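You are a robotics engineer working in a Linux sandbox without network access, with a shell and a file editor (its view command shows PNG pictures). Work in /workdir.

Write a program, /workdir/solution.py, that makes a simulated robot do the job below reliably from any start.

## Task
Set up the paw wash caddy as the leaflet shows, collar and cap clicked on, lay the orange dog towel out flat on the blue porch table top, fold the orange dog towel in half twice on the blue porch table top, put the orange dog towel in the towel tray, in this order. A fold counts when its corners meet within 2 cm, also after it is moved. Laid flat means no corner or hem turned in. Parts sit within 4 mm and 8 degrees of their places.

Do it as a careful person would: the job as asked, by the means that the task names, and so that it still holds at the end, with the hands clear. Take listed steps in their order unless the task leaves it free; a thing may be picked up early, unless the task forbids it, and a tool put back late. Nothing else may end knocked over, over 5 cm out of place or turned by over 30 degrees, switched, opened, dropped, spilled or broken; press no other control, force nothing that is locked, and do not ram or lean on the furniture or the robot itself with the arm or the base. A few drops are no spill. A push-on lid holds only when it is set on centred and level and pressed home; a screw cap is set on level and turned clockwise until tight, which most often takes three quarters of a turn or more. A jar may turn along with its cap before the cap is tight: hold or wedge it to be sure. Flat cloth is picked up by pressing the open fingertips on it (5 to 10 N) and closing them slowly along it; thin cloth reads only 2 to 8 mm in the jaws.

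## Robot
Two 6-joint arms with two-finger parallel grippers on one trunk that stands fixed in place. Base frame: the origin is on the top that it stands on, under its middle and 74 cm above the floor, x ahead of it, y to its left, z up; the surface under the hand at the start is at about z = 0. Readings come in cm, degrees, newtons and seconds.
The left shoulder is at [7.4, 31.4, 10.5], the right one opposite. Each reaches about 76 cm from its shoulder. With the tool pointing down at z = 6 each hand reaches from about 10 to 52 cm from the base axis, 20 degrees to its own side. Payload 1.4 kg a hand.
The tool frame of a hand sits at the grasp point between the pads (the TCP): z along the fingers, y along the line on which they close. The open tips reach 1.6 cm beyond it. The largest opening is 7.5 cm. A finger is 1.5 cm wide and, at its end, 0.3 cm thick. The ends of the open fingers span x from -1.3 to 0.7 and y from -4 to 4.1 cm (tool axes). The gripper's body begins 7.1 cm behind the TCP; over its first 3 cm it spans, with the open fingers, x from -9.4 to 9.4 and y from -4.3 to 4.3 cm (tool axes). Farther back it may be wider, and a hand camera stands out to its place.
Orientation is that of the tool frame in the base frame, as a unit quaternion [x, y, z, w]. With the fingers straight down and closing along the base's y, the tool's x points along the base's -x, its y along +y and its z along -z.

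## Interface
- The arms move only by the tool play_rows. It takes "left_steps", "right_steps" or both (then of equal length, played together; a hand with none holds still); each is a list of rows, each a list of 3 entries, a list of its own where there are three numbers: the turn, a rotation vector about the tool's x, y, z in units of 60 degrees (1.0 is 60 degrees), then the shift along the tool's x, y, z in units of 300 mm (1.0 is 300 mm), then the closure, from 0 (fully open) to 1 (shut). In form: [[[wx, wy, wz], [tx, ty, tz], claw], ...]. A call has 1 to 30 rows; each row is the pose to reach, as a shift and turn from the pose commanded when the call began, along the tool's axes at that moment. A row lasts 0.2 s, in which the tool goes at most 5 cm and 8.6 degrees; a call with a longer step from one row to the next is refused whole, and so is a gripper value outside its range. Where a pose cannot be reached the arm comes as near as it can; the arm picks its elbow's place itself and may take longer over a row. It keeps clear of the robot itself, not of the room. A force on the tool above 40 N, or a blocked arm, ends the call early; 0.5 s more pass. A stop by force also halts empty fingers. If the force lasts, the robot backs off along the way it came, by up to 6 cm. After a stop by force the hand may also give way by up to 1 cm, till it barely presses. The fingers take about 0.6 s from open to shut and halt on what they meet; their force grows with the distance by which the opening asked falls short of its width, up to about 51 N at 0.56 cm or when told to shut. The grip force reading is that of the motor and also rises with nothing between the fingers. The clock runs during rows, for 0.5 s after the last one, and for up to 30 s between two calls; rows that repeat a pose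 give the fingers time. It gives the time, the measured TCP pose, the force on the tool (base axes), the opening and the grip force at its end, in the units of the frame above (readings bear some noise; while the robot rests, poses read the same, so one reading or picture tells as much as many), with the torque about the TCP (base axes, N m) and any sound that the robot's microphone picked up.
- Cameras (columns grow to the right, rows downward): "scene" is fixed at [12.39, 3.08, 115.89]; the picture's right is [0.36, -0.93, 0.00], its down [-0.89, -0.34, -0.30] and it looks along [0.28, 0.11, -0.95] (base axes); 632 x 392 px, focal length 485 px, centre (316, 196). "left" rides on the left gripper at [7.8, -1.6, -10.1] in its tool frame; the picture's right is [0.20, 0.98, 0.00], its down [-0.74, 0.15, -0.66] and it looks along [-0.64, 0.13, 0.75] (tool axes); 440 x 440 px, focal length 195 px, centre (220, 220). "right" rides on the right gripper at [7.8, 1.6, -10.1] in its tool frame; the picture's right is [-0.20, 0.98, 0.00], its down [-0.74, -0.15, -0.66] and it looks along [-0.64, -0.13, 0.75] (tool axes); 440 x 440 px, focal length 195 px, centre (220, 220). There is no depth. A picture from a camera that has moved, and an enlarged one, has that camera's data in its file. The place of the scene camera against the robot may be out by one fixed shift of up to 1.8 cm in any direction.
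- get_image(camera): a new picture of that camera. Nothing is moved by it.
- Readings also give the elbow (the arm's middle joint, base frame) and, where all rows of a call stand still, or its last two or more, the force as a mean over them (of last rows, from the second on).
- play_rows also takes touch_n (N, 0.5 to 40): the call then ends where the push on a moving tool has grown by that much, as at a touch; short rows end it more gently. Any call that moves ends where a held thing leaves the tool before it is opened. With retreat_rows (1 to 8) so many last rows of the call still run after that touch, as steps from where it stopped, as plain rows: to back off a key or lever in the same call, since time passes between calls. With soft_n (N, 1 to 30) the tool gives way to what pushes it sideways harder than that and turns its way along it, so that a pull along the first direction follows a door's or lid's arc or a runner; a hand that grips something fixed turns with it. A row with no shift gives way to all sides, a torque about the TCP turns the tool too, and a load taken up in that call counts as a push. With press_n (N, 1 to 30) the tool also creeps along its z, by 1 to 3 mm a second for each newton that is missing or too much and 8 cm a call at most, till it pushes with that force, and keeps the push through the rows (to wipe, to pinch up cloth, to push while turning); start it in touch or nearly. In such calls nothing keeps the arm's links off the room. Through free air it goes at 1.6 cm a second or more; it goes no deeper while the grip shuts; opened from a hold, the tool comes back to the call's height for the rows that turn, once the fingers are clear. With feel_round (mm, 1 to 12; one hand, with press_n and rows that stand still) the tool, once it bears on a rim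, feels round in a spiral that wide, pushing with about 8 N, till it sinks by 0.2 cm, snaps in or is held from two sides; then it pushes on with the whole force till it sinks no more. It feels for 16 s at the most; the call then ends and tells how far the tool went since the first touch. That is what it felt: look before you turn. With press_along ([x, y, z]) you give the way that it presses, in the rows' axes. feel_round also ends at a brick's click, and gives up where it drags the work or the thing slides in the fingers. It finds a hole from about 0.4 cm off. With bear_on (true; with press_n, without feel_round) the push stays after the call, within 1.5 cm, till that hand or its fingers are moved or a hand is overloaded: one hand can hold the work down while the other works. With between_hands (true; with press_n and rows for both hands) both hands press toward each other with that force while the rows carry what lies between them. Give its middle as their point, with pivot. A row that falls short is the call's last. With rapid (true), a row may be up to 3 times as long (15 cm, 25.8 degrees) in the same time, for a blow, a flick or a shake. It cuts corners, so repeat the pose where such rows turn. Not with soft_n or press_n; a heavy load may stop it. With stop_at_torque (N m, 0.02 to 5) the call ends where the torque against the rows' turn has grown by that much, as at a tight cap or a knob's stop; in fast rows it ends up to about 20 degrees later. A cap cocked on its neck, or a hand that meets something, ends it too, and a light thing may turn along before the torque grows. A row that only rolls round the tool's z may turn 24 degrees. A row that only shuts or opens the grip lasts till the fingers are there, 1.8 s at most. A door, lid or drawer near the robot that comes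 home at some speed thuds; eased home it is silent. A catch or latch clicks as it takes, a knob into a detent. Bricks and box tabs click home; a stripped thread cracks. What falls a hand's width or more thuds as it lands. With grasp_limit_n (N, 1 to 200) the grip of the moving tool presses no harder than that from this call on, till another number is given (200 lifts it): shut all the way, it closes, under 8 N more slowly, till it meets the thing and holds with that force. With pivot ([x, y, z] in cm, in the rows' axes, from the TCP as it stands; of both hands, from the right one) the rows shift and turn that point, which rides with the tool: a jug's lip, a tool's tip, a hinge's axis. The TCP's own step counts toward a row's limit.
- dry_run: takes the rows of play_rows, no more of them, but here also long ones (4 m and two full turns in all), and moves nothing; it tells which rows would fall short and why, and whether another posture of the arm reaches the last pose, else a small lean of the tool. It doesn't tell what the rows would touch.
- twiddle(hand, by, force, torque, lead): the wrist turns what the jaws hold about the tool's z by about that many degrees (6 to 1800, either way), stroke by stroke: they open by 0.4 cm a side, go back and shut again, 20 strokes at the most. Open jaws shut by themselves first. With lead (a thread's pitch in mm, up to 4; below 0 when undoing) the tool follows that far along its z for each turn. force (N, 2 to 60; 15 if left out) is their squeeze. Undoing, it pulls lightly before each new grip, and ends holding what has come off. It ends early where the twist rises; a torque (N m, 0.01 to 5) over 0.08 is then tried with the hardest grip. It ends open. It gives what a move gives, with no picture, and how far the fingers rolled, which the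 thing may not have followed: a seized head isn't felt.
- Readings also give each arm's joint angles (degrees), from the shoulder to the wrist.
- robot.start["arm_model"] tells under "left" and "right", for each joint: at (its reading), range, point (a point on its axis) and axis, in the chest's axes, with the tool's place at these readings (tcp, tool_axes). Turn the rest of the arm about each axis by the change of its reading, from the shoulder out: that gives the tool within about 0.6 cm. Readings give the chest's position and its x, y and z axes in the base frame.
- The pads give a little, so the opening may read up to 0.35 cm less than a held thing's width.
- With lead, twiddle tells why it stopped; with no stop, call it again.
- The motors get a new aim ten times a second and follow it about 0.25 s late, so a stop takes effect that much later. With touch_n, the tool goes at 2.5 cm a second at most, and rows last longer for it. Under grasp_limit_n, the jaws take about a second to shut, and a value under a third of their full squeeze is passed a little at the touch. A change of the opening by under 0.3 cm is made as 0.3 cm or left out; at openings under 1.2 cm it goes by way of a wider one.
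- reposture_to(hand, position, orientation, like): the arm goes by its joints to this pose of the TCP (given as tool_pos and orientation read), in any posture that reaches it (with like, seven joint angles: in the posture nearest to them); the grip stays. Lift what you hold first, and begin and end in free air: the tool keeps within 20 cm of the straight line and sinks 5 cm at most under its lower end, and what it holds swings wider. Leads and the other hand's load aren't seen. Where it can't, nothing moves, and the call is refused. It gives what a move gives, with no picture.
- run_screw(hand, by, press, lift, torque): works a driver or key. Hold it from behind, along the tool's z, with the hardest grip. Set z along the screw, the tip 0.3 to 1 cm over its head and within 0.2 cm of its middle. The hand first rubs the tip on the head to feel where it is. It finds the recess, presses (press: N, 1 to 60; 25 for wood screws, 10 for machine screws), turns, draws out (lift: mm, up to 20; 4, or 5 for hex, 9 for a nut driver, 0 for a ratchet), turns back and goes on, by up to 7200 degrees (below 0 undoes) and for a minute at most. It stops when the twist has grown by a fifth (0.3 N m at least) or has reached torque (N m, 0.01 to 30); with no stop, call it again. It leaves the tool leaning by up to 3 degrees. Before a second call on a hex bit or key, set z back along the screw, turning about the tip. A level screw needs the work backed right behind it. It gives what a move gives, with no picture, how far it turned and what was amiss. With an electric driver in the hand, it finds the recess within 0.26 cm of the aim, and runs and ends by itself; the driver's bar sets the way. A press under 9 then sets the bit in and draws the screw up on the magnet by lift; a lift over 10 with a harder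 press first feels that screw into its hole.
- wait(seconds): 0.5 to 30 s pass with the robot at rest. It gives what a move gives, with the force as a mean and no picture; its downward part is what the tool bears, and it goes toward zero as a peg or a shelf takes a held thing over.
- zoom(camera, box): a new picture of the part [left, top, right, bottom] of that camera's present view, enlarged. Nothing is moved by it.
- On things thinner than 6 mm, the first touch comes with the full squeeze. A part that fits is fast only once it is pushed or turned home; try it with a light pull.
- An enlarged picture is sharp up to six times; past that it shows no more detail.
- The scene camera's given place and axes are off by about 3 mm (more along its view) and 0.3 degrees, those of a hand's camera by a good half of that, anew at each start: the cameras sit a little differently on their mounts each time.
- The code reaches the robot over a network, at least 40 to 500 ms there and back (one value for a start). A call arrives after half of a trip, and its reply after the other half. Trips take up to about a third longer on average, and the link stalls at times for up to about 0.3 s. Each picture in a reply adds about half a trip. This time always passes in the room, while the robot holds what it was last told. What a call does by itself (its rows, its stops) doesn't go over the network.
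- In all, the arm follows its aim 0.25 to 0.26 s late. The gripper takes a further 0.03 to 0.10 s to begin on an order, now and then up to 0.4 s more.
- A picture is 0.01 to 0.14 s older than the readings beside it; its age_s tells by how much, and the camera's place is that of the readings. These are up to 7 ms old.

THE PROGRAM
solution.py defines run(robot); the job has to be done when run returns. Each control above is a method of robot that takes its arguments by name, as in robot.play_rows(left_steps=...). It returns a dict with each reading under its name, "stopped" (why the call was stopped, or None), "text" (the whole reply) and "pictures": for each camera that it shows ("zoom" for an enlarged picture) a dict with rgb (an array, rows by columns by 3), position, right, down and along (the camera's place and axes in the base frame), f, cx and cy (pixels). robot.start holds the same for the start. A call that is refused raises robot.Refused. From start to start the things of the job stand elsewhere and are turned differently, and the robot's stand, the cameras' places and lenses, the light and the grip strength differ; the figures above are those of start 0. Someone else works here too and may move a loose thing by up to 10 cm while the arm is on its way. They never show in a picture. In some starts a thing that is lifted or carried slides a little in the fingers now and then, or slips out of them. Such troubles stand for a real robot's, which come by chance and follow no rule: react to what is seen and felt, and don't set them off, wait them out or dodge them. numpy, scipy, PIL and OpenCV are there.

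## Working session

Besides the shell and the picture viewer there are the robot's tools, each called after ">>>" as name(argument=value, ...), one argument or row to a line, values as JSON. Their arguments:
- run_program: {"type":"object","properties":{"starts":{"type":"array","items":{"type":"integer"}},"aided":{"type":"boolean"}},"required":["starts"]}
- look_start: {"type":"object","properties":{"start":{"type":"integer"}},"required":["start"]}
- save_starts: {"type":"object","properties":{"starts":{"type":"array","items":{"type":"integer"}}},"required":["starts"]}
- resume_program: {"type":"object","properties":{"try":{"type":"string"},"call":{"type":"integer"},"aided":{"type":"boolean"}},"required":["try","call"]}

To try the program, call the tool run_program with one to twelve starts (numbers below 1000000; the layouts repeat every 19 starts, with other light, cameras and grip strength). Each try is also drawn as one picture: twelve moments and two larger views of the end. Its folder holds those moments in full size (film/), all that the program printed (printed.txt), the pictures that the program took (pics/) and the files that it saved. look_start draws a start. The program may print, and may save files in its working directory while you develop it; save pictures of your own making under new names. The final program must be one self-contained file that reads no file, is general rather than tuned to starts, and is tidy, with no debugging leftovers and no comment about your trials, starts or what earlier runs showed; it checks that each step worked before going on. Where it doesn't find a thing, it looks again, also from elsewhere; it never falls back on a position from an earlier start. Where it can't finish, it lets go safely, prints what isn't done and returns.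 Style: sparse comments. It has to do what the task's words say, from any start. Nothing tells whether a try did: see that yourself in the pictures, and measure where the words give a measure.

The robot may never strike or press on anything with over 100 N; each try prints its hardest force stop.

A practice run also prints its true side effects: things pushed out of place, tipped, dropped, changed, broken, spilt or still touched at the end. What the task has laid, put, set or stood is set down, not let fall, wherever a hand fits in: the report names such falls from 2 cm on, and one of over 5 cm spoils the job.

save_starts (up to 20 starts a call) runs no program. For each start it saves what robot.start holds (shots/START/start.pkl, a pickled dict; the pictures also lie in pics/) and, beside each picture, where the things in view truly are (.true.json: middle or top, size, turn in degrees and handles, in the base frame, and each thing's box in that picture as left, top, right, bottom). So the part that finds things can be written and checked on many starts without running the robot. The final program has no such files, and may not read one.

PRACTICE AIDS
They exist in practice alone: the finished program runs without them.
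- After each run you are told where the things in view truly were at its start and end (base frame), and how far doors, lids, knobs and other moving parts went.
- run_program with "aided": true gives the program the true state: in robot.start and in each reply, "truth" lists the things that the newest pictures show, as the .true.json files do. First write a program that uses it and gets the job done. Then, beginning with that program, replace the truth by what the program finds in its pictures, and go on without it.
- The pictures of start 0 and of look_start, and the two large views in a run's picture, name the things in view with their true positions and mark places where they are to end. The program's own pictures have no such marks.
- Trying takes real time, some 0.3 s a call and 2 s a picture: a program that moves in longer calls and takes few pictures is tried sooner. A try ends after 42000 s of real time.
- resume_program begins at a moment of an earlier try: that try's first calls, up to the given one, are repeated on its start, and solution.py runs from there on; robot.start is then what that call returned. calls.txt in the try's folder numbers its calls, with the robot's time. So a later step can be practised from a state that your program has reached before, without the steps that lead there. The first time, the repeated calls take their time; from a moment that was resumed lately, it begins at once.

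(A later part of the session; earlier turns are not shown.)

```bash
cd /workdir && cat src/q_spread.py src/r_fold.py src/s_run.py src/dbg.py
```

```text
ALONG, ACROSS = vec(1, 0, 0), vec(0, 1, 0)
HANG = 30.0


class Spreader(Draper):
    """Lays the towel out flat: again and again it is lifted by two corners, pulled taut and laid down."""

    def choose_place(self):
        """The middle of the flat towel's near hem: by the table's edge, between the caddy and the tray."""
        self.park(self.arms, TOWEL_AREA)
        X = grid((8, 34), (-20, 20), 0.25).reshape(161, -1, 3)
        t = sample(tints(self.look().rgb), self.cameras['scene'].at(self.survey.scene()).project(X)) - self.tables['scene']
        on_top = np.median(t[..., 1] - t[..., 0], 0) > -0.2
        edge = X[0, np.argmax(ndimage.minimum_filter1d(on_top, 9, origin=-4)), 0]
        between = (self.outline('caddy')[:, 1].min() + self.outline('tray')[:, 1].max()) / 2
        self.home = vec(np.clip(edge + 2.5, 18, 26), between, 0)
        dbg('edge', edge, self.home)  #DBG
        self.posts['towel'] = (37, 0, 32, 5.5)

    def lay_route(self, outward, half):
        """Where the middle between the hands passes when they lay the hanging towel down."""
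        end = self.home + (SHORT - 1.8 if outward else 1.8) * ALONG
        aside = max(0.0, half + 4 - LONG / 2) * ACROSS
        steps = ((29, HANG), (28, 22), (16, 11), (6, 3), (0, 0.9))
        return [end + (-back if outward else back) * ALONG + (1 - back / 29) * aside + z * UP for back, z in steps]

    def apart(self, postures):
        """The least distance between the two arms at these joint angles."""
        (a, r), (b, s) = (join(self.hand(arm, q, SPAN), arm.links(q)) for arm, q in postures.items())
        return (np.linalg.norm(a[:, None] - b, axis=2) - r[:, None] - s).min()

    def plan_lift(self, sheet, ends):
        """Pinches at these two corners from which the towel can be laid, or None."""
        ends = sorted(ends, key=lambda p: -p[1])
        far, v = np.linalg.norm(ends[0] - ends[1]), unit(ends[0] - ends[1])
        outward = (sheet.middle - ends[0]) @ square_to(v) > 5 and far < LONG + 2
        route, grasps, turns = self.lay_route(outward, 17), {}, {}
        for arm, tip in zip(self.arms, ends):
            options = []
            for off in (0, 20, -20, 45, -45, 70, -70):
                way = toward(heading(arm.out * v) + off)
                p = sheet.pinch_spot(tip, way, SPAN)
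                for rating, R in [] if p is None else self.stances(arm, p + SPAN / 2 * way, way, 0, 0)[:3]:
                    level = hand_pose(p, heading(-R[:, 0]) + 90 - heading(v), 0)[:3, :3]
                    if all(abs(wrap(heading(-level[:, 0]) - arm.bearing(c + arm.out * 17 * ACROSS))) < 100 for c in route):
                        options.append((rating - 0.012 * abs(off) - 0.3 * np.linalg.norm(p + SPAN / 2 * way - tip), (p, R, way), level))
                if options and max(o[0] for o in options) > 0.2:
                    break
            if not options or max(o[0] for o in options) < -2.5:
                return None
            _, grasps[arm], turns[arm] = max(options, key=lambda o: o[0])
        if self.apart({arm: arm.ik(tip_pose(p, R), margin=0) for arm, (p, R, _) in grasps.items()}) < 1:
            return None
        return grasps, turns, outward

    def hang_and_lay(self, grasps, turns, outward):
        left, right = self.arms
        self.hover(grasps, SPAN, 2.5)
        self.pinch(grasps)
        line = self.tip(left) - self.tip(right)
        middle, half, swing = (self.tip(left) + self.tip(right)) / 2, np.hypot(*line[:2]) / 2, 90 - heading(line)
        top = self.lay_route(outward, half)[0]

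        def poses(stops):
            """stops: (middle, half the distance of the hands, how far their line is still to turn)."""
            return {arm: [self.leaning(arm, c + arm.out * h * toward(90 - a), about(UP, -a) @ turns[arm]) for c, h, a in stops]
                    for arm in self.arms}

        lifted = middle + (HANG - 6) * UP
        self.carry(poses([(middle + 4 * UP, half, swing), (middle + 14 * UP, half, swing), (lifted, half, swing)]
                         + [(lifted + t * (top - lifted), half, (1 - t) * swing) for t in (0.33, 0.67, 1)]), 3.5)
        while half < 22:
            asked = half + 1.8
            self.carry(poses([(top, asked, 0)]), 1.0)
            half = (self.tip(left) - self.tip(right))[1] / 2
            dbg('stretch', round(asked, 1), round(half, 1), left.force[1], right.force[1], left.opening, right.opening)  #DBG
            if half < asked - 0.8:
                break
        dbg_img('hang', self.look(None, grid((16, 60), (-26, 26), 4, 15.0)).rgb[::2, ::2])  #DBG
        self.carry(poses([(c, half - 0.5, 0) for c in self.lay_route(outward, half)[1:]]), 2.8)
        self.let_go({arm: about(UP, swing) @ grasps[arm][2] for arm in self.arms})

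    def lies_ready(self, sheet):
        if not sheet.is_flat():
            return False
        C = sheet.corners()
        near = np.abs(C[[0, 3]] - self.home - np.outer([1, -1], LONG / 2 * ACROSS))
        return near[:, 0].max() < 3 and near[:, 1].max() < 2.8 and C[:, 0].min() > self.home[0] - 2.2

    def free_hands(self):
        """Lays down what the hands still hold, drawing it to the table's near edge, and lifts them."""
        for arm in sorted(self.arms, key=self.has_cloth):
            tip, R = self.tip(arm), arm.pose()[:3, :3]
            if self.has_cloth(arm):
                goal = self.home + 3 * ALONG + arm.out * np.clip(arm.out * tip[1], 8, 18) * ACROSS
                R = hand_pose(goal, arm.bearing(goal) + np.clip(wrap(heading(R[:, 1]) - 90 - arm.bearing(goal)), -70, 70), 0)[:3, :3]
                self.lead_through({arm: [(tip + goal) / 2 + 5 * UP, goal + 1.2 * UP]}, {arm: R})
                self.let_go({arm: R[:, 1]})
            elif tip[2] < 8:
                if not arm.synced:
                    self.sync(arm)
                self.grip(arm, max(SPAN, arm.opening))
                self.lead_through({arm: [tip + 8 * UP]}, {arm: R})

    def fetch(self, sheet):
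        """Lifts the towel by one corner and draws it out where both hands reach it."""
        options = []
        for (tip, _, _), arm, way in itertools.product(sheet.tips(), self.arms, map(toward, range(0, 360, 45))):
            p = sheet.pinch_spot(tip, way, SPAN)
            for rating, R in [] if p is None else self.stances(arm, p + SPAN / 2 * way, way, 0, 0)[:1]:
                options.append((rating + 0.05 * np.linalg.norm(p - sheet.middle) - 0.3 * np.linalg.norm(p - tip), arm, (p, R, way)))
        if not options:
            raise Failed('the towel is out of reach')
        _, arm, grasp = max(options, key=lambda o: o[0])
        self.hover({arm: grasp}, SPAN, 2.5)
        self.pinch({arm: grasp})
        top = self.home + 24 * ALONG - 4 * arm.out * ACROSS + HANG * UP
        self.lead_through({arm: [grasp[0] + z * UP for z in (4, 14, HANG - 6)]}, {arm: grasp[1]}, 3.0)
        self.lead_through({arm: [top]}, {arm: hand_pose(top, arm.bearing(top), 0)[:3, :3]}, 3.0)
        self.free_hands()

    def next_lift(self, sheet, used):
        """Plans a lift by the best two corners in reach, other than ones that were tried before."""
        pairs = [(rating - sum(0.3 * (np.linalg.norm(u - p) < 4) for u in used for p in ends), ends) for rating, *ends in sheet.pairs()]
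        for rating, ends in sorted(pairs, key=lambda o: -o[0])[:10]:
            plan = self.plan_lift(sheet, ends)
            dbg('pair', round(rating, 1), *ends, np.linalg.norm(ends[0] - ends[1]), plan and ('outward' if plan[2] else 'toward'))  #DBG
            if plan:
                used += ends
                return plan
        return None

    def spread(self):
        used = []
        for attempt in range(20):
            sheet = self.see_towel()
            if self.lies_ready(sheet):
                return sheet
            dbg_keep(self, 'spread')  #DBG
            try:
                plan = self.next_lift(sheet, used)
                if plan:
                    self.hang_and_lay(*plan)
                    used += [self.tip(arm) * [1, 1, 0] + 2 * arm.out * ACROSS for arm in self.arms]
                else:
                    self.fetch(sheet)
            except Failed as why:
                print('Spreading the towel goes on after this:', why)
                dbg('FAILED', why)  #DBG
                self.free_hands()
        raise Failed('the towel does not lie flat')
# For one and two layers: how far from the hem the cloth is pinned, the hand's tilt, and the opening.
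SCOOPS = {1: (2.4, 17, 3.5), 2: (2.7, 20, 3.8)}
# The second fold shifts the layers against each other; the first one allows for half of that.
STAGGER = 1.0
TAUT = 0.2
# The second fold's way, as distance from the far end and height: up over the strip, then down.
RISE, FALL = [(33, 7.9), (26, 14.4), (18, 17.4), (12, 14.9)], [(7, 11.2), (3, 7.2), (1, 4.4)]
TRAY_AREA = grid((20, 56), (-48, -24), 6, 2.0)


class Folder(Spreader):
    """Folds the flat towel, near hem onto far hem and left end onto right end, and puts it away."""

    def sight_corner(self, arm, guess, a, b, layers, slack=2.5):
        """The corner whose hems run along about a and b, as a camera has it, or None."""
        size = vec(-8 - slack, 8 + slack)
        sheet = Sheet(guess[0] + size, guess[1] + size)
        sheet.red = ((sheet.X - guess) @ a > 0) & ((sheet.X - guess) @ b > 0)
        e = self.cloth_view(arm, guess + 2 * (a + b), 4 + slack)
        rim = sheet.add(e, layers).rim[sheet.sure]
        rim = rim[np.linalg.norm(rim - guess, axis=1) < slack]
        seen = sheet.corner(rim[np.argmin(rim @ (a + b))], a, b) if len(rim) else None
        dbg('corner', arm and arm.side, guess[:2], None if seen is None else (seen - guess)[:2], 'tip', arm and self.tip(arm))  #DBG
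        dbg_corner(e.view, sheet, seen, 0.3 * layers, arm)  #DBG
        return seen

    def refine(self, arm, guess, *how):
        seen = self.sight_corner(arm, guess, *how)
        return guess if seen is None else seen

    def take_hem(self, corners, inward, along, inset, layers):
        """Scoops up a hem beside its corners. Gives each hold as its distances from that hem and the next."""
        depth, tilt, span = SCOOPS[layers]

        def grasps():
            return {arm: (c + depth * inward + inset * along[arm], turns[arm], -inward) for arm, c in corners.items()}

        turns = {}
        for arm, c in corners.items():
            options = self.stances(arm, c + inset * along[arm], -inward, tilt)
            if not options:
                raise Failed(f'the {arm.side} hand cannot reach the hem')
            turns[arm] = options[0][1]
        self.hover(grasps(), span, 2.5 if layers == 1 else 7)
        for arm, c in corners.items():
            for camera in (arm, None):
                corners[arm] = self.sight_corner(camera, c, inward, along[arm], layers)
                if corners[arm] is not None:
                    break
            else:
                raise Failed('the corner of the towel is not where it was')
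        self.carry({arm: [self.finger_pose(grasp, 1.5 + layers * LAYER, span)] for arm, grasp in grasps().items()}, 2.0)
        pressed = self.pinch(grasps(), span, 4.0, 0.25 * layers)
        holds = {arm: np.array([inward, along[arm]]) @ (pressed[arm] - corners[arm]) for arm in corners}
        dbg('holds', *holds.values())  #DBG
        self.snap('shut', corners)  #DBG
        dbg_state(self, 'shut', False)  #DBG
        return holds, turns

    def drop_hem(self, arms, way, layers):
        """Lets a held hem fall that way; the fingers leave the cloth before the hand moves aside."""
        span, turns = SCOOPS[layers][2] + 0.6, {arm: arm.pose()[:3, :3] for arm in arms}
        self.snap('down', arms)  #DBG
        dbg_state(self, 'down', False)  #DBG
        self.play({arm: [arm.aim] * 2 for arm in arms}, {arm: 1 - (0.8 + 0.4 * layers) / OPEN for arm in arms})
        self.glide({arm: [self.leaning(arm, self.tip(arm) + d * way + z * UP, turns[arm]) for d, z in ((0.3, 0.7), (span / 2, 1.5))]
                    for arm in arms}, 0.8, span * vec(0.5, 0.7, 0.85, 1))
        self.lead_through({arm: [self.tip(arm) + z * UP for z in (3, 8)] for arm in arms}, turns, 2.0)

    def place_tips(self, goals, turns, speed=1.0):
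        """Brings the tips to these points and makes up for what they fall short."""
        aims = dict(goals)
        for attempt in range(2):
            self.lead_through({arm: [p] for arm, p in aims.items()}, turns, speed)
            off = {arm: goals[arm] - self.tip(arm) for arm in goals}
            dbg('placed', *off.values())  #DBG
            if max(np.linalg.norm(d[:2]) for d in off.values()) < 0.3:
                break
            aims = {arm: aims[arm] + 0.6 * np.clip(off[arm], -1, 1) for arm in goals}

    @staticmethod
    def axes(C):
        """The ways from the near side to the far one, and from the right end to the left one."""
        v = unit(C[0] + C[1] - C[2] - C[3])
        return np.cross(v, UP), v

    def fold_across(self, C):
        """Lifts the near hem till the far one has slid within easy reach, and lays it on that."""
        left, right = self.arms
        u, v = self.axes(C)
        along = {arm: -arm.out * v for arm in self.arms}
        holds, turns = self.take_hem({left: C[0], right: C[3]}, u, along, 2.4, 1)
        half = (np.linalg.norm(C[0] - C[3]) - holds[left][1] - holds[right][1]) / 2 + TAUT
        middle = (self.tip(left) + self.tip(right)) / 2 * [1, 1, 0]
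        stops = [middle + 3 * UP, self.home + 17.5 * UP, self.home + 13 * UP]
        self.lead_through({arm: [c + arm.out * half * v for c in stops] for arm in self.arms}, turns, 2.0)
        far = {arm: self.home + 16 * u + arm.out * LONG / 2 * v for arm in self.arms}

        def look(slack):
            for arm in self.arms:
                far[arm] = self.refine(arm, far[arm], -u, along[arm], 1, slack)

        def arc(arm, angle):
            """The tips' place on the way round the crease, from 90 degrees over it to 0 on the far hem."""
            a, b = holds[arm]
            radius, t = SHORT / 2 - a + 0.3, np.radians(angle)
            return (far[arm] + (radius * np.cos(t) - SHORT / 2) * u + (b - TAUT) * along[arm]
                    + (radius * np.sin(t) + 0.8) * UP - STAGGER * v)

        look(6.0)
        self.lead_through({arm: [arc(arm, t) for t in (90, 75, 60, 45)] for arm in self.arms}, turns, 1.5)
        look(2.5)
        turns = {arm: about(v, SCOOPS[1][1] + 10) @ turns[arm] for arm in self.arms}
        self.lead_through({arm: [arc(arm, t) for t in (30, 15)] for arm in self.arms}, turns, 1.5)
        look(1.5)
        self.place_tips({arm: arc(arm, 0) + 0.3 * UP for arm in self.arms}, turns)
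        self.drop_hem(self.arms, u, 1)

    def fold_along(self, C):
        """Draws the strip to the left till the left hand reaches its right end, and lays the left end on that."""
        arm = self.left
        u, v = self.axes(C)
        holds, turns = self.take_hem({arm: C[1]}, -v, {arm: -u}, 4.8, 2)
        a, b = holds[arm]
        start, slide = self.tip(arm) * [1, 1, 0], max(2.5, -4 - C[2, 1])
        self.lead_through({arm: [start + 2 * v + 2 * UP, start + slide * v + 3 * UP]}, turns, 2.0)
        guess = C[2] + slide * v + 2 * u
        end = self.sight_corner(None, guess, v, -u, 2, 7)
        if end is None:
            self.look_down_on(self.right, guess)
            end = self.refine(self.right, guess, v, -u, 2, 7)
            self.park([self.right], TOWEL_AREA)
        dbg_state(self, 'drag', False)  #DBG
        v = unit((self.tip(arm) - end + b * u) * [1, 1, 0])
        u = np.cross(v, UP)

        def route(steps):
            return {arm: [end + (a - 0.5 + d) * v - (b + P['side2']) * u + h * UP for d, h in steps]}

        self.lead_through(route(RISE), turns, 2.0)
        end = self.refine(arm, end, v, -u, 2)
        turns = {arm: about(u, SCOOPS[2][1] + 10) @ turns[arm]}
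        self.lead_through(route(FALL), turns, 1.5)
        self.place_tips({arm: route([(0, 1.9)])[arm][0]}, turns)
        self.drop_hem([arm], -v, 2)

    def stow(self, C):
        """Pinches a ridge along the folded towel, turns it a quarter and sets it down in the tray."""
        arm, span, high = self.right, 7.4, 13 * UP
        if self.moved('tray'):
            self.fence_tray()
        u, v = self.axes(C)
        p = (C[2] + C[3]) / 2 + 9 * v + 0.5 * u
        options = [R for _, R in self.stances(arm, p, u, 0, 0) if R[:, 0] @ v < 0]
        if not options:
            raise Failed('the folded towel is out of reach')
        R = options[0]
        self.hover({arm: (p + span / 2 * u, R, -u)}, span, 4)
        self.press_on({arm: tip_pose(p + 1.7 * UP, R)}, 9)
        dbg('pressed', self.tip(arm) - p, arm.force[2])  #DBG
        widths = np.r_[np.linspace(span, 0, 9)[1:], 0, 0]
        self.play({arm: [arm.aim] * len(widths)}, {arm: 1 - widths / OPEN})
        dbg('shut', self.tip(arm) - p, arm.opening, arm.force[2])  #DBG
        self.play({arm: [arm.q + t * (arm.aim - arm.q) for t in (0.5, 0, 0)]})
        self.snap('shut', [arm])  #DBG
        dbg_state(self, 'shut', False)  #DBG
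        if not self.has_cloth(arm):
            raise Failed('the fingers missed the towel')
        tray = self.place('tray')
        w = tray[:3, 0] * np.sign(tray[0, 0])
        goal = tray[:3, 3] * [1, 1, 0] - 0.8 * w + 0.5 * square_to(w)
        swing = wrap(heading(w) - heading(v))
        self.lead_through({arm: [p + 4 * UP, p + high]}, {arm: R}, 1.5)
        dbg_state(self, 'hang', False)  #DBG
        self.carry({arm: [self.leaning(arm, p + t * (goal - p) + high, about(UP, t * swing) @ R) for t in (0.25, 0.5, 0.75, 1)]}, 2.0)
        R = about(UP, swing) @ R
        self.lead_through({arm: [goal + 6 * UP]}, {arm: R}, 1.5)
        self.press_on({arm: tip_pose(goal + 2.1 * UP, R)}, 4)
        dbg('pressed', self.tip(arm) - goal, arm.force[2], arm.opening)  #DBG
        dbg_state(self, 'down', False)  #DBG
        widths = np.r_[np.linspace(1.5, span, 8), span]
        self.play({arm: [arm.aim] * len(widths)}, {arm: 1 - widths / OPEN})
        self.lead_through({arm: [self.tip(arm) + z * UP for z in (3, 9)]}, {arm: R}, 1.5)

    def is_stowed(self):
        sheet = self.see_towel(4, TRAY_AREA)
        inside = np.abs(apply(inv(self.place('tray')), sheet.rim)[:, :2]) < Tray.half
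        dbg('stowed?', inside.all(1).mean(), sheet.area, sheet.box()[:, :2].round(1).tolist())  #DBG
        return inside.all(1).mean() > 0.9 and sheet.area < 1.3 * LONG * SHORT / 4

    def put_towel_away(self):
        """Takes the towel through its steps; where one has not worked, it goes on from what then lies there."""
        self.choose_place()
        folds = 0
        for attempt in range(12):
            sheet = self.see_towel(2 ** folds) if folds else None
            dbg_state(self, ('flat', 'half', 'quarter')[folds])  #DBG
            if folds == 2 and not sheet.is_folded(LONG / 2, SHORT / 2):
                folds, sheet = 1, self.see_towel(2)
            if folds == 1 and not sheet.is_folded(LONG, SHORT / 2):
                folds = 0
            if folds == 0:
                sheet = self.spread()
            self.done[1:] = STEPS[1:2 + folds]
            dbg_keep(self, ('flat', 'half', 'quarter')[folds])  #DBG
            try:
                (self.fold_across, self.fold_along, self.stow)[folds](sheet.corners())
                if folds == 2 and self.is_stowed():
                    dbg_state(self, 'tray')  #DBG
                    self.done.append(STEPS[4])
                    return
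                folds = min(2, folds + 1)
            except Failed as why:
                print('Folding the towel goes on after this:', why)
                dbg('FAILED', why)  #DBG
                self.free_hands()
        raise Failed('the towel did not stay folded')
STEPS = ['setting up the caddy', 'laying the towel flat', 'the first fold', 'the second fold', 'putting the towel in the tray']


def run(robot):
    worker = Folder(robot)
    try:
        worker.ready_left()
        worker.assemble()
        worker.done.append(STEPS[0])
        worker.ready_right()
        dbg_keep(worker, 'both')  #DBG
        worker.put_towel_away()
    except Failed as why:
        print('Stopped:', why)
        dbg('STOPPED', why)  #DBG
    if worker.done != STEPS:
        print('Not done:', ', '.join(step for step in STEPS if step not in worker.done))
import pickle, os, json, time as _time
_LOG = open('log.txt', 'w')
_STATE = {'n': 0, 'truth': {}, 't0': _time.time(), 'time': 0}
np.set_printoptions(suppress=True, linewidth=200, precision=2)


def dbg(*a):
    print(f"[{_STATE['n']} t={_STATE['time']:.0f} r={_time.time()-_STATE['t0']:.0f}]", *a, file=_LOG, flush=True)


def dbg_call(body, name, args, reply):
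    _STATE['n'] += 1
    _STATE['time'] = reply.get('time', _STATE['time'])
    for t in reply.get('truth', []) or []:
        _STATE['truth'][t['name']] = t
    _STATE['reply'] = reply
    if 'left_moment' in reply:
        _STATE.setdefault('trace', []).append((_STATE['n'], name, [(a.aim.copy(), a.q.copy(), a.force.copy(), np.array(reply[a.side + '_moment']), a.opening) for a in body.arms]))
    known = ('stopped', 'text', 'time', 'truth', 'pictures', 'taken', 'chest position', 'chest axes')
    known += ('stops so far',)
    extra = {k: v for k, v in reply.items() if k not in known and not k.startswith(('left_', 'right_')) and 'joints allow' not in k and 'times; it has' not in k}
    if reply.get('stopped') or extra:
        dbg('   reply', name, reply.get('stopped'), extra)


def truth(name):
    for k, t in _STATE['truth'].items():
        if name in k:
            return t


def dbg_img(name, img):
    cv2.imwrite(f"d{_STATE['n']:04d}_{name}.jpg", np.ascontiguousarray(img[..., ::-1]), [cv2.IMWRITE_JPEG_QUALITY, 88])


def dbg_save(name, obj):
    pickle.dump(obj, open(f"d{_STATE['n']:04d}_{name}.pkl", 'wb'))


def _register():
    import sys, types
    m = types.ModuleType('<run_path>')
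    m.__dict__.update({k: v for k, v in globals().items() if isinstance(v, type)})
    sys.modules['<run_path>'] = m


def dbg_keep(w, name):
    _register()
    robot, w.robot = w.robot, None
    pickle.dump((w, _STATE['n'], _STATE['truth']), open(f"ck_{name}_{_STATE['n']}.pkl", 'wb'))
    w.robot = robot


def dbg_resume(robot, path, cls=None):
    _register()
    w, _STATE['n'], _STATE['truth'] = pickle.load(open('/workdir/runs/' + path, 'rb'))
    w.robot = robot
    if hasattr(w.survey, 'caddies'):
        w.survey.places = w.survey.__dict__.pop('caddies')
        w.marks, w.index = {'caddy': Caddy(w.filled), 'tray': Tray()}, {'caddy': len(w.survey.places) - 1}
    if cls:
        w.__class__ = cls
    return w


def dbg_part(name, view, items):
    im = np.ascontiguousarray(view.rgb).copy()
    for part, T in items:
        P = (part.edges if hasattr(part, 'edges') else part.outline)(apply(inv(T), view.eye))[0]
        for u in view.project(apply(T, P)):
            cv2.circle(im, (int(round(u[0] * 4)), int(round(u[1] * 4))), 3, (255, 255, 0), -1, cv2.LINE_AA, 2)
    dbg_img(name, im)


def tilt(T):
    return np.degrees(turn_of(T[:3, :3]))[:2] if abs(T[2, 2]) < 0 else np.degrees(np.arcsin(T[:2, 2]))


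def dbg_off(w, name, T):
    t, c = truth({'balm': 'balm stick'}.get(name, name)), truth('caddy')
    if t is None or c is None:
        return None
    return apply(inv(w.caddy), apply(T, PARTS[name].height / 2 * UP)) - (np.array(t['centre']) - np.array(c['centre']) * [1, 1, 0])


def dbg_towel(w, name='', box=None):
    v = w.look(None, box if box is not None else grid((18, 60), (-26, 22), 6, 2.0), 0)
    dbg_img('towel_' + name, v.rgb)
    t = truth('dog towel')
    if t:
        c = np.array(t['own_corners'])
        dbg('towel', name, c.tolist(), 'open', t['lies_open'], 'top', t['top_z'], 'sides', np.linalg.norm(c - np.roll(c, 1, 0), axis=1))
    return v


def dbg_corners():
    return np.array(truth('dog towel')['own_corners']) * [1, 1, 0] + [.35, .4, 0]


AREA = np.array([(x, y, 2.0) for x in range(22, 59, 6) for y in range(-26, 23, 6)])


def dbg_sheet(w, s, e):
    X = s.X[::2, ::2][int(26/.3):int(90/.3), int(3/.3):int(50/.3)]
    im = np.ascontiguousarray(sample(e.view.rgb, e.view.project(X + 0.3 * UP)))
    px = lambda p: tuple(((p - X[0, 0])[:2] / .3).round().astype(int).tolist())
    for p, k in zip(s.rim[::3], s.sure[::3]):
        if not k:
            cv2.circle(im, px(p), 1, (0, 0, 255), -1)
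    for p, a, pl in s.tips():
        cv2.circle(im, px(p), 3, (0, 255, 0), 1)
    dbg_img('sheet', im.transpose(1, 0, 2)[::-1, ::-1])
    t = truth('dog towel')
    if t:
        dbg('towel', np.array(t['own_corners']).tolist(), 'open', t['lies_open'], 'top', t['top_z'])


def dbg_auto(robot, cls):
    import glob
    best = []
    for f in glob.glob('/workdir/runs/*/ck_*.pkl'):
        n = f[:-4].split('_')[-1]
        try:
            times = dict(l.split()[:2] for l in open(os.path.dirname(f) + '/calls.txt') if l[0].isdigit())
            best.append((round(abs(float(times[n]) - robot.start['time']), 1), -os.path.getmtime(f), f))
        except Exception:
            pass
    d, _, f = min(best)
    w = dbg_resume(robot, f[len('/workdir/runs/'):], cls)
    _STATE['from'] = os.path.basename(f).split('_')[1]
    dbg('resumed', f[len('/workdir/runs/'):], d)
    return w


def dbg_state(w, name, pic=True):
    if pic:
        dbg_img('towel_' + name, w.look(None, grid((20, 54), (-46, 38), 6, 2.0) if name.startswith('tray') else grid((20, 46), (-24, 36), 6, 2.0), 0).rgb)
    t = truth('dog towel')
    if t:
        c = np.array(t['own_corners'])
        dbg('TOWEL', name, c.tolist(), 'top', t['top_z'])
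        if name[:4] in ('half', 'quar', 'tray'):
            d = c[:, :2]
            dbg('   A-B', d[0] - d[1], 'D-C', d[3] - d[2], *(('B-C', d[1] - d[2], 'A-D', d[0] - d[3], 'max', np.linalg.norm(d[:, None] - d, axis=2).max().round(2)) if name[:4] != 'half' else ()))


def dbg_corner(view, sheet, seen, z, arm):
    im = np.ascontiguousarray(view.rgb).copy()
    for u in view.project(sheet.rim[sheet.sure][::2] + z * UP):
        cv2.circle(im, (int(u[0]), int(u[1])), 1, (255, 255, 0), -1)
    if seen is not None:
        u = view.project(seen + z * UP)
        cv2.circle(im, (int(u[0]), int(u[1])), 6, (0, 255, 0), 1)
    dbg_img('corner_' + (arm.side if arm else 'scene'), im)
```

```bash
cd /workdir && cat src/n_fit.py
```

```text
# For each part: what it goes on, the height of its foot there, and the height at which it enters.
SEATS = {'washer': (None, CADDY_FLOOR, CADDY_TOP), 'liner': ('washer', 0.3, 8.2), 'collar': ('washer', 6.85, 8.2),
         'soap': (None, CADDY_FLOOR, CADDY_TOP), 'brush': (None, CADDY_FLOOR, CADDY_TOP),
         'balm': (None, CADDY_FLOOR, CADDY_TOP), 'cap': ('balm', 5.8, 7.5)}
LIDS = ('collar', 'cap')
SQUEEZE = {'liner': 11, 'cap': 30}
LEAN = {'collar': 8.0, 'cap': 5.0}
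SCAN_SPOTS = [(-35, 23, 19, 14), (0, 21, 19, 14), (40, 23, 19, 14), (25, 34, 19, 20), (-20, 34, 19, 20)]


class Fitter(Worker):
    """Puts the caddy's parts together with the left hand."""

    def __init__(self, robot):
        super().__init__(robot)
        self.places = {}
        self.held = None
        self.squash = 0.0
        self.done = []

    def note(self, name, T):
        part = PARTS[name]
        self.places[name] = T
        self.posts[name] = (T[0, 3], T[1, 3], part.radius, T[2, 3] + part.height)

    def forget(self, name):
        self.places.pop(name, None)
        self.posts.pop(name, None)

    def blockers(self):
        return join(self.robot_balls(), *[PARTS[name].balls(T) for name, T in self.places.items()])

    def loose(self):
        return [name for name in PARTS if name not in self.filled and not (self.held and self.held[0] == name)]

    def hold(self, name, grip):
        self.held = name and (name, grip)
        self.load[self.left] = PARTS[name].balls(grip) if name else NOTHING

    def mask(self, *but):
        """A test for points hidden by the robot, the caddy or parts other than these."""
        balls = join(*[b for arm in self.arms for b in (self.hand(arm, loaded=False), arm.links())])
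        others = {name: T for name, T in self.places.items() if name not in but}
        if self.held and self.held[0] not in but:
            others[self.held[0]] = self.left.pose() @ self.held[1]

        def test(view, X):
            out = hidden(view, X, balls)
            for name, T in others.items():
                if np.linalg.norm(T[:2, 3] - X[:, :2].mean(0)) < 25:
                    out |= PARTS[name].covers(T, view.eye, X, 0.15)
            way = view.eye - X
            at = apply(inv(self.caddy), X + way * ((CADDY_TOP - X[:, 2]) / way[:, 2])[:, None])
            return out | (X[:, 2] < CADDY_TOP + 0.1) & (np.abs(at[:, :2]).max(1) < CADDY_SIDE / 2 + 0.3)
        return test

    @staticmethod
    def ends(name, T):
        return apply(T, [(0, 0, 0), (0, 0, PARTS[name].height)])

    def overview(self):
        return [self.evidence(None, grid((20, 58), (y - 19, y + 19), 19, 5.0), 2) for y in (14, 48)]

    def scan(self):
        """Finds every loose part, with the scene camera and the left hand's camera."""
        arm = self.left
        for attempt in range(3):
            self.posts['unknown'] = PARTS_BLANKET
            views = []
            for bearing, radius, height, pitch in SCAN_SPOTS:
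                bearing += (0, 14, -14)[attempt]
                self.travel(arm, arm.ik(hand_pose(arm.base + radius * toward(bearing) + height * UP, bearing, pitch)))
                views.append(self.evidence(arm))
            self.park([arm], PARTS_AREA)
            views += self.overview()
            for name in self.filled:
                for e in views:
                    e.explain(PARTS[name], self.places[name])
            spots = grid((18, 62), (-12, 72), 0.6)
            spots = spots[np.abs(apply(inv(self.caddy), spots)[:, :2]).max(1) > CADDY_SIDE / 2 + 0.5]
            missing = []
            for name in self.loose():
                self.forget(name)
                spot, score = search_standing(views, PARTS[name], spots)
                dbg('scan', name, spot, round(score, 2))  #DBG
                if score < 0.55 - 0.08 * attempt:
                    missing.append(name)
                    continue
                self.note(name, upright(spot))
                for e in views:
                    e.explain(PARTS[name], self.places[name])
            self.posts['towel'] = carve(views, 'towel', (20, 64), (-26, 30), 8)
            self.fence_caddy()
            if not missing:
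                del self.posts['unknown']
                return
        raise Failed('not found: ' + ', '.join(missing))

    def fence_caddy(self):
        self.posts['caddy'] = np.c_[apply(self.caddy, grid((-6, 6), (-6, 6), 2))[:, :2], [(1.8, CADDY_TOP)] * 49]
        for name in self.filled:
            self.note(name, upright(self.seat(name)[0]))

    def undisturbed(self):
        """Tells if no loose part is seen to be missing from its place."""
        views = self.overview() + [self.evidence(self.left)]
        for name in self.loose():
            own = [copy.copy(e) for e in views]
            for e in own:
                e.free = e.free.copy()
                for other, T in self.places.items():
                    if other != name:
                        e.explain(PARTS[other], T)
            score, seen = rate_all(own, PARTS[name], np.eye(3), self.places[name][:3, 3] + grid((-0.6, 0.6), (-0.6, 0.6), 0.6))
            if seen.min() > 0.5 and score.max() < 0.2:
                dbg('gone', name, score.max(), seen.min())  #DBG
                return False
        return True

    def seat(self, name):
        """Where a part's foot is to end, and the height at which it enters."""
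        base, depth, rim = SEATS[name]
        if base is None:
            return apply(self.caddy, HOLES[name][:2] + (depth,)), rim
        return apply(self.places[base], depth * UP), self.places[base][2, 3] + rim

    @staticmethod
    def span(name):
        return min(OPEN, 2 * PARTS[name].radius + 1.8)

    @staticmethod
    def stance(foot, yaw, lean=0.0):
        """The pose of a part that faces along yaw, with its foot swung ahead by lean."""
        return frame(foot, turn([0, 0, np.radians(yaw)]) @ turn([0, -np.radians(lean), 0]))

    @staticmethod
    def grip_pose(name, pitch):
        """The hand's pose in the axes of the part; the pads' lowest corners come to lie by its axis."""
        part, t = PARTS[name], np.radians(pitch)
        back = 0.8 * (1.6 * np.sin(t) - 0.5 * np.cos(t))
        return hand_pose(vec(-back, 0, part.grip), 0, pitch)

    def grasps(self, name, foot, grip, lift, ignore, lean=0, margin=6):
        """Ways for the hand to hold a part that stands at `foot`, best first: (rating, yaw)."""
        arm, out = self.left, []
        others = join(NOTHING, *[PARTS[other].balls(T) for other, T in self.places.items() if other not in ignore])
        for swing in range(-100, 101, 10):
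            yaw = arm.bearing(foot) + swing
            q = arm.ik(self.stance(foot, yaw) @ grip, margin=margin * (3 if lean > 0 else 1))
            high = None if q is None else arm.ik(self.stance(foot + lift * UP, yaw, lean) @ grip, q, margin=margin - 1)
            if high is not None:
                path = [q, (q + high) / 2, high]
                room = self.clear(arm, path, self.span(name), ignore + ['towel'])
                room = min(room, self.clear(arm, path, self.span(name), ignore) + 1.0)
                hides = hidden(self.cameras['left'].at(arm.camera(q)), foot + PARTS[name].skin[0], others).mean()
                out.append((min(room, 1.5) - 3 * max(0, 0.5 - room) - 0.006 * abs(swing) - 1.5 * hides, yaw))
        return sorted(out, reverse=True)

    def ways_in(self, name, grip, margin=6):
        foot, rim = self.seat(name)
        base = [SEATS[name][0], 'liner'] if SEATS[name][0] else []
        return self.grasps(name, foot, grip, rim - foot[2] + 2.0, [name] + base, LEAN.get(name, -11.0), margin)

    def plan(self, name):
        """The pitch and heading of the hand for taking a part, so that it can also set it in."""
        options = []
        for pitch in range(20, 49, 4):
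            take = self.grasps(name, self.places[name][:3, 3], self.grip_pose(name, pitch), 5, [name])
            put = take and self.ways_in(name, self.grip_pose(name, pitch - 2))
            if put:
                options.append((take[0][0] + put[0][0] - 0.02 * pitch, pitch, take[0][1]))
        if not options:
            raise Failed(f'the {name} is out of reach')
        dbg('plan', name, np.array(max(options)))  #DBG
        return max(options)[1:]

    def sight_part(self, name, reach=0.0):
        """Looks at a part on the table with the hand's camera. Notes its pose and tells if it is there."""
        part, T = PARTS[name], self.places[name]
        e = self.evidence(self.left, self.ends(name, T), part.radius + 1 + reach)
        for other, place in self.places.items():
            if other != name and np.linalg.norm(place[:2, 3] - e.view.eye[:2]) < np.linalg.norm(T[:2, 3] - e.view.eye[:2]):
                e.explain(PARTS[other], place)
        if reach:
            T = upright(search_standing([e], part, T[:3, 3] + grid((-reach, reach), (-reach, reach), 0.3))[0])
        T, matched, _ = fit_part(e.view, part, T, (1, 1, 0.05, 0, 0, 0), self.mask(name))
        score = rate_all([e], part, np.eye(3), T[None, :3, 3])[0][0]
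        dbg('see', name, T[:3, 3] - self.places[name][:3, 3], round(matched, 2), round(score, 2))  #DBG
        dbg_part('see_' + name, e.view, [(part, T)])  #DBG
        if matched < 0.45 or score < (0.25 if reach else 0.05):
            return False
        self.note(name, T)
        return True

    def holds(self):
        return bool(self.held) and self.left.claw > 0.9 and self.left.opening > PARTS[self.held[0]].width - 1.0

    def sight_held(self):
        """Fits the held part anew, as it may have slid or swung in the fingers."""
        arm, (name, grip) = self.left, self.held
        part, T = PARTS[name], arm.pose() @ grip
        if not self.holds():
            raise Failed(f'the {name} slipped out of the fingers')
        e = self.evidence(arm, self.ends(name, T), part.radius + 2)
        centre, guesses = apply(T, part.grip * UP), []
        slides = grid((-1.5, 1.5), (-2.4, 2.4), 0.3)[:, [0, 2, 1]]
        for swing in range(-42, 43, 3):
            R = T[:3, :3] @ turn([0, np.radians(swing), 0])
            spots = centre + (slides - part.grip * UP) @ R.T
            score = rate_all([e], part, R, spots)[0] - 0.01 * np.linalg.norm(slides, axis=1) - 0.001 * abs(swing)
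            guesses.append((score.max(), frame(spots[score.argmax()], R)))
        mask, slid = self.mask(name), max(guesses, key=lambda g: g[0])[1]
        fits = [fit_part(e.view, part, G, (play, 0.03, play, 0.3, 3, 0), mask, 0.5, self.squash)
                for G, play in ((T, 0.03), (T, 0.4), (slid, 0.4))]
        now = fits[np.argmax([f[1] for f in fits] - vec(0, 0.06, 0.08))][0]
        D = inv(T) @ now  #DBG
        dbg('held', name, D[:3, 3], tilt(D), np.array([f[1] for f in fits]), 'true', dbg_off(self, name, now))  #DBG
        dbg_part('held_' + name, e.view, [(part, now)])  #DBG
        self.hold(name, inv(arm.pose()) @ now)

    def take(self, name, wary):
        """Takes a standing part and lifts it."""
        arm, part = self.left, PARTS[name]
        pitch, yaw = self.plan(name)

        def grasp(above=0.0):
            return self.stance(self.places[name][:3, 3] * [1, 1, 0] + above * UP, yaw) @ self.grip_pose(name, pitch)

        above = min(5.0, part.height - part.grip + 3.2)
        self.travel(arm, arm.ik(grasp(above), margin=2), 1 - self.span(name) / OPEN)
        if not self.sight_part(name, 1.5) or wary and not self.undisturbed():
            raise Failed('a part was moved')
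        self.move(arm, grasp(above), grasp(1.0), speed=1.5)
        for attempt in range(3):
            self.arrive(arm, grasp(), UP)
            if not self.sight_part(name) and wary:
                raise Failed(f'the {name} was moved')
            off = apply(inv(grasp()), arm.pose()[:3, 3])
            dbg('at grasp', off, gap(arm.pose(), grasp())[1])  #DBG
            if abs(off[1]) < 0.2 and np.linalg.norm(off) < 0.35:
                break
        self.grip(arm, 0, 1, grasp_limit_n=SQUEEZE.get(name, 40))
        dbg('grip', arm.opening, part.width, _STATE['reply']['left_gripper_force'])  #DBG
        if abs(arm.opening - part.width) > 0.9:
            raise Failed(f'the fingers missed the {name}')
        T = self.stance(self.places[name][:3, 3], yaw)
        view = self.look(arm, self.ends(name, T), part.radius + 1)
        T, matched, self.squash = fit_part(view, part, T, (0.5, 0.5, 0.06, 0.7, 0.7, 4 if name in SQUEEZE else 1), self.mask(name))
        dbg('gripped', T[:3, 3] - self.places[name][:3, 3], tilt(T), round(matched, 2), round(self.squash, 1), dbg_off(self, name, T))  #DBG
        dbg_part('gripped_' + name, view, [(part, T)])  #DBG
        self.hold(name, inv(arm.pose()) @ T)
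        self.forget(name)
        self.move(arm, shifted(arm.pose(), 3 * UP), speed=1.5)
        self.sight_held()

    def aim_at(self, name):
        """One look at the held part and its seat. Gives the seat as the hand's camera has it."""
        arm, base = self.left, SEATS[name][0]
        foot, rim = self.seat(name)
        self.sight_held()
        if base is None:
            view = self.look(arm, self.outline('caddy'), 1)
            C, _, matched = fit_mark(view, self.marks['caddy'], self.caddy, self.blockers(), (0.6, 0.6, 0.3, 0.5, 0.5, 1))
            seen = apply(C, HOLES[name][:2] + (CADDY_TOP,))
            dbg_part('caddy', view, [(self.marks['caddy'], C)])  #DBG
        else:
            view = self.look(arm, self.ends(base, self.places[base]), PARTS[base].radius + 1)
            B, matched, _ = fit_part(view, PARTS[base], self.places[base], (0.5, 0.5, 0.1, 0.3, 0.3, 0), self.mask(base))
            seen = apply(B, SEATS[name][2] * UP)
            dbg_part('base', view, [(PARTS[base], B)])  #DBG
        dbg('seat', seen - [foot[0], foot[1], rim], round(matched, 2))  #DBG
        if matched < 0.3:
            raise Failed(f'the place for the {name} is not where it was')
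        return seen

    def put(self, name):
        arm, part = self.left, PARTS[name]
        foot, rim = self.seat(name)
        mouth, depth = vec(foot[0], foot[1], rim), rim - foot[2]
        ways = self.ways_in(name, inv(self.held[1]), 5) or self.ways_in(name, inv(self.held[1]), 3)
        if not ways:
            self.set_down()
            raise Failed(f'the place for the {name} is out of reach')
        yaw = ways[0][1]
        ahead = toward(yaw)
        lean = LEAN.get(name, -11.0)

        def tool(height, forward=0.0, lean=0.0):
            """The hand's pose for the part's foot at this height over the mouth, its foot swung ahead by lean."""
            return self.stance(mouth + height * UP + forward * ahead, yaw, lean) @ inv(self.held[1])

        def offset():
            off = (arm.pose() @ self.held[1])[:3, 3] - mouth
            return vec(off @ ahead, off @ np.cross(UP, ahead), off[2])

        dip = part.radius * np.sin(np.radians(abs(lean)))
        start = 1.2 * (name == 'collar') + 0.7 + dip
        self.travel(arm, arm.ik(tool(start + 1.2, -0.15, lean), margin=2))
        mouth = self.aim_at(name)
        self.heard = ''
        for attempt in range(4):
            for _ in range(4):
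                self.arrive(arm, tool(start, -0.12, lean), UP)
                mouth = self.aim_at(name)
                dbg('hover', offset(), tilt(arm.pose() @ self.held[1]))  #DBG
                if abs(offset()[0] + 0.12) < 0.15 and abs(offset()[1]) < 0.1:
                    break
            inside = min(1.5, depth - 0.2)
            for poses in ([tool(dip, -0.12, lean), tool(-dip - 0.2, 0.15, lean)], [tool(-inside, 0.1, 0.3 * lean * (name not in LIDS))]):
                self.move(arm, *poses, speed=0.6)
                dbg('in', offset(), tilt(arm.pose() @ self.held[1]), arm.aim - arm.q)  #DBG
            self.sight_held()
            dbg('entered?', offset(), tilt(arm.pose() @ self.held[1]))  #DBG
            if offset()[2] < -0.55 * inside:
                break
            self.move(arm, shifted(arm.pose(), (start + 0.5 - offset()[2]) * UP), speed=1.0)
        else:
            raise Failed(f'the {name} does not go in')
        low = -depth - 0.2 + 1.3 * (name == 'liner')
        self.move(arm, tool(max(low, -inside - 1)), tool(low), speed=0.8)
        self.sight_held()
        dbg('in', offset(), tilt(arm.pose() @ self.held[1]), 'want', low)  #DBG
        if name in LIDS:
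            self.press(mouth)
            dbg('in', offset(), tilt(arm.pose() @ self.held[1]), 'want', -depth)  #DBG
        self.filled.append(name)
        self.release(foot)
        view = self.look(arm, self.ends(name, self.places[name]), part.radius + 1)
        S, matched, _ = fit_part(view, part, self.places[name], (0.4, 0.4, 0.4, 2, 2, 0), self.mask(name))
        dbg('SEATED', name, S[:3, 3] - foot, tilt(S), round(matched, 2), self.heard, dbg_off(self, name, upright(foot)))  #DBG
        dbg_part('seated_' + name, view, [(part, S)])  #DBG

    def press(self, point):
        """Presses straight down at a point, ever harder, till something clicks."""
        arm = self.left
        T, rest, trim = arm.pose(), arm.aim.copy(), 0
        for force in range(4, 41, 4):
            now = arm.pose()
            off = np.r_[(T[:3, 3] - now[:3, 3]) * [1, 1, 0], np.degrees(turn_of(T[:3, :3] @ now[:3, :3].T))]
            trim = trim + 0.5 * np.linalg.solve(arm.jacobian(arm.q, now[:3, 3]), off)
            aim = rest + trim + arm.strain(arm.q, point, -force * UP)
            reply = self.play({arm: self.split(arm, [aim], 1.0)})
            dbg('press', force, arm.pose()[:3, 3] - T[:3, 3], gap(T, arm.pose())[1], arm.force, arm.aim - arm.q, self.heard)  #DBG
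            if 'snap' in self.heard or 'click' in self.heard or reply['stopped']:
                break
        self.play({arm: self.split(arm, [arm.q.copy()], 1.5)})

    def set_down(self):
        """Stands the held part on a free spot of the table."""
        arm, (name, grip) = self.left, self.held
        spots = grid((26, 41), (14, 56), 3)
        posts = np.vstack([post for key, post in self.posts.items() if key != 'unknown'])
        room = (np.hypot(*(spots[:, None, :2] - posts[:, :2]).T).T - posts[:, 2]).min(1)
        options = [(way[0] + 0.2 * min(room[k], 9), way[1], k) for k in np.argsort(-room)[:12]
                   for way in self.grasps(name, spots[k], inv(grip), 4, [name, 'unknown'])[:1]]
        if not options:
            raise Failed(f'there is no room to set the {name} down')
        _, yaw, k = max(options)
        self.travel(arm, arm.ik(self.stance(spots[k] + 4 * UP, yaw) @ inv(grip)))
        self.sight_held()
        self.move(arm, *[self.stance(spots[k] + z * UP, yaw) @ inv(self.held[1]) for z in (1.5, -0.2)], speed=0.8)
        self.release(spots[k])

    def release(self, foot):
        arm, (name, grip) = self.left, self.held
        self.note(name, upright(np.r_[(arm.pose() @ grip)[:2, 3], foot[2]]))
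        self.grip(arm, self.span(name), 3)
        self.hold(None, None)
        self.move(arm, shifted(arm.pose(), (PARTS[name].height - PARTS[name].grip + 3) * UP), speed=1.5)

    def recover(self):
        """Lifts the hand clear and finds out anew where things are."""
        arm = self.left
        if not arm.synced:
            self.sync(arm)
        if not self.holds():
            self.hold(None, None)
            self.grip(arm, min(OPEN, max(arm.opening + 1.5, 4)))
        self.follow(arm, [self.upward(arm, arm.q, h) for h in np.linspace(arm.pose()[2, 3], 19, 8)], 2.0)
        self.posts['unknown'] = PARTS_BLANKET
        self.park([arm], PARTS_AREA)
        if self.moved('caddy'):
            self.fence_caddy()
        if self.held:
            del self.posts['unknown']
        else:
            self.scan()

    def assemble(self):
        self.scan()
        for name in PARTS:
            for attempt in range(5):
                try:
                    if not self.held:
                        self.take(name, attempt == 0)
                    self.put(name)
                    break
                except Failed as why:
                    dbg('FAILED', name, why)  #DBG
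                    dbg_img('failed', self.look(self.left).rgb)  #DBG
                    dbg_keep(self, 'failed')  #DBG
                    if name in self.filled:
                        break
                    if attempt == 4:
                        raise
                    self.recover()
```

```bash
cd /workdir && ls runs | tail -30; ls runs/038_start45 | head -150 | tr '\n' ' '; tail -30 runs/038_start45/printed.txt; nproc; free -g
```

```text
026_start2
027_start20
027_start24
027_start29
027_start33
028_start20
028_start24
028_start29
028_start33
029_start2
030_start2
031_start2
032_start2
033_start2
034_start2
035_start2
036_start2
037_start2
038_start38
038_start41
038_start42
038_start43
038_start44
038_start45
038_start46
038_start47
039_start38
040_start38
041_start38
042_start38
calls.txt ck_both_312.pkl ck_flat_384.pkl ck_half_417.pkl ck_quarter_440.pkl ck_spread_319.pkl ck_spread_338.pkl ck_spread_356.pkl ck_spread_368.pkl d0006_mark.jpg d0008_mark.jpg d0010_mark.jpg d0012_mark.jpg d0014_mark.jpg d0016_mark.jpg d0018_mark.jpg d0020_mark.jpg d0022_mark.jpg d0024_mark.jpg d0026_mark.jpg d0028_mark.jpg d0060_see_washer.jpg d0066_see_washer.jpg d0068_see_washer.jpg d0070_see_washer.jpg d0072_gripped_washer.jpg d0074_held_washer.jpg d0076_held_washer.jpg d0077_caddy.jpg d0079_held_washer.jpg d0080_caddy.jpg d0082_held_washer.jpg d0083_caddy.jpg d0085_held_washer.jpg d0086_caddy.jpg d0089_held_washer.jpg d0091_held_washer.jpg d0094_seated_washer.jpg d0096_see_liner.jpg d0102_see_liner.jpg d0104_see_liner.jpg d0106_gripped_liner.jpg d0108_held_liner.jpg d0110_held_liner.jpg d0111_base.jpg d0113_held_liner.jpg d0114_base.jpg d0116_held_liner.jpg d0117_base.jpg d0119_held_liner.jpg d0120_base.jpg d0122_held_liner.jpg d0123_base.jpg d0126_held_liner.jpg d0128_held_liner.jpg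 d0131_seated_liner.jpg d0133_see_collar.jpg d0139_see_collar.jpg d0141_gripped_collar.jpg d0143_held_collar.jpg d0145_held_collar.jpg d0146_base.jpg d0148_held_collar.jpg d0149_base.jpg d0152_held_collar.jpg d0154_held_collar.jpg d0161_seated_collar.jpg d0163_see_soap.jpg d0169_see_soap.jpg d0171_see_soap.jpg d0173_gripped_soap.jpg d0175_held_soap.jpg d0177_held_soap.jpg d0178_caddy.jpg d0180_held_soap.jpg d0181_caddy.jpg d0183_held_soap.jpg d0184_caddy.jpg d0186_held_soap.jpg d0187_caddy.jpg d0190_held_soap.jpg d0192_held_soap.jpg d0195_seated_soap.jpg d0197_see_brush.jpg d0203_see_brush.jpg d0205_see_brush.jpg d0207_gripped_brush.jpg d0209_held_brush.jpg d0211_held_brush.jpg d0212_caddy.jpg d0214_held_brush.jpg d0215_caddy.jpg d0218_held_brush.jpg d0220_held_brush.jpg d0223_seated_brush.jpg d0225_see_balm.jpg d0231_see_balm.jpg d0233_gripped_balm.jpg d0235_held_balm.jpg d0237_held_balm.jpg d0238_caddy.jpg d0240_held_balm.jpg d0241_caddy.jpg d0243_held_balm.jpg d0244_caddy.jpg d0247_held_balm.jpg d0249_held_balm.jpg d0252_seated_balm.jpg d0254_see_cap.jpg d0260_see_cap.jpg d0262_see_cap.jpg d0264_gripped_cap.jpg d0266_held_cap.jpg d0268_held_cap.jpg d0269_base.jpg d0271_held_cap.jpg d0272_base.jpg d0275_held_cap.jpg d0277_held_cap.jpg d0286_seated_cap.jpg d0290_mark.jpg d0292_mark.jpg d0294_mark.jpg d0296_mark.jpg d0298_mark.jpg d0300_mark.jpg d0302_mark.jpg d0306_mark.jpg d0308_mark.jpg d0310_mark.jpg d0316_towel_flat.jpg d0319_sheet.jpg d0332_hang.jpg d0338_sheet.jpg d0350_hang.jpg d0356_sheet.jpg d0368_sheet.jpg d0378_hang.jpg d0384_sheet.jpg d0388_corner_left.jpg d0390_corner_right.jpg d0396_shut_left.jpg d0397_shut_right.jpg d0399_corner_left.jpg d0400_corner_right.jpg d0402_corner_left.jpg d0403_corner_right.jpg d0405_corner_left.jpg d0406_corner_right.jpg d0409_down_left.jpg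 Spreading the towel goes on after this: the fingers missed the towel
2
               total        used        free      shared  buff/cache   available
Mem:               3           0           3           0           0           3
Swap:              0           0           0
```

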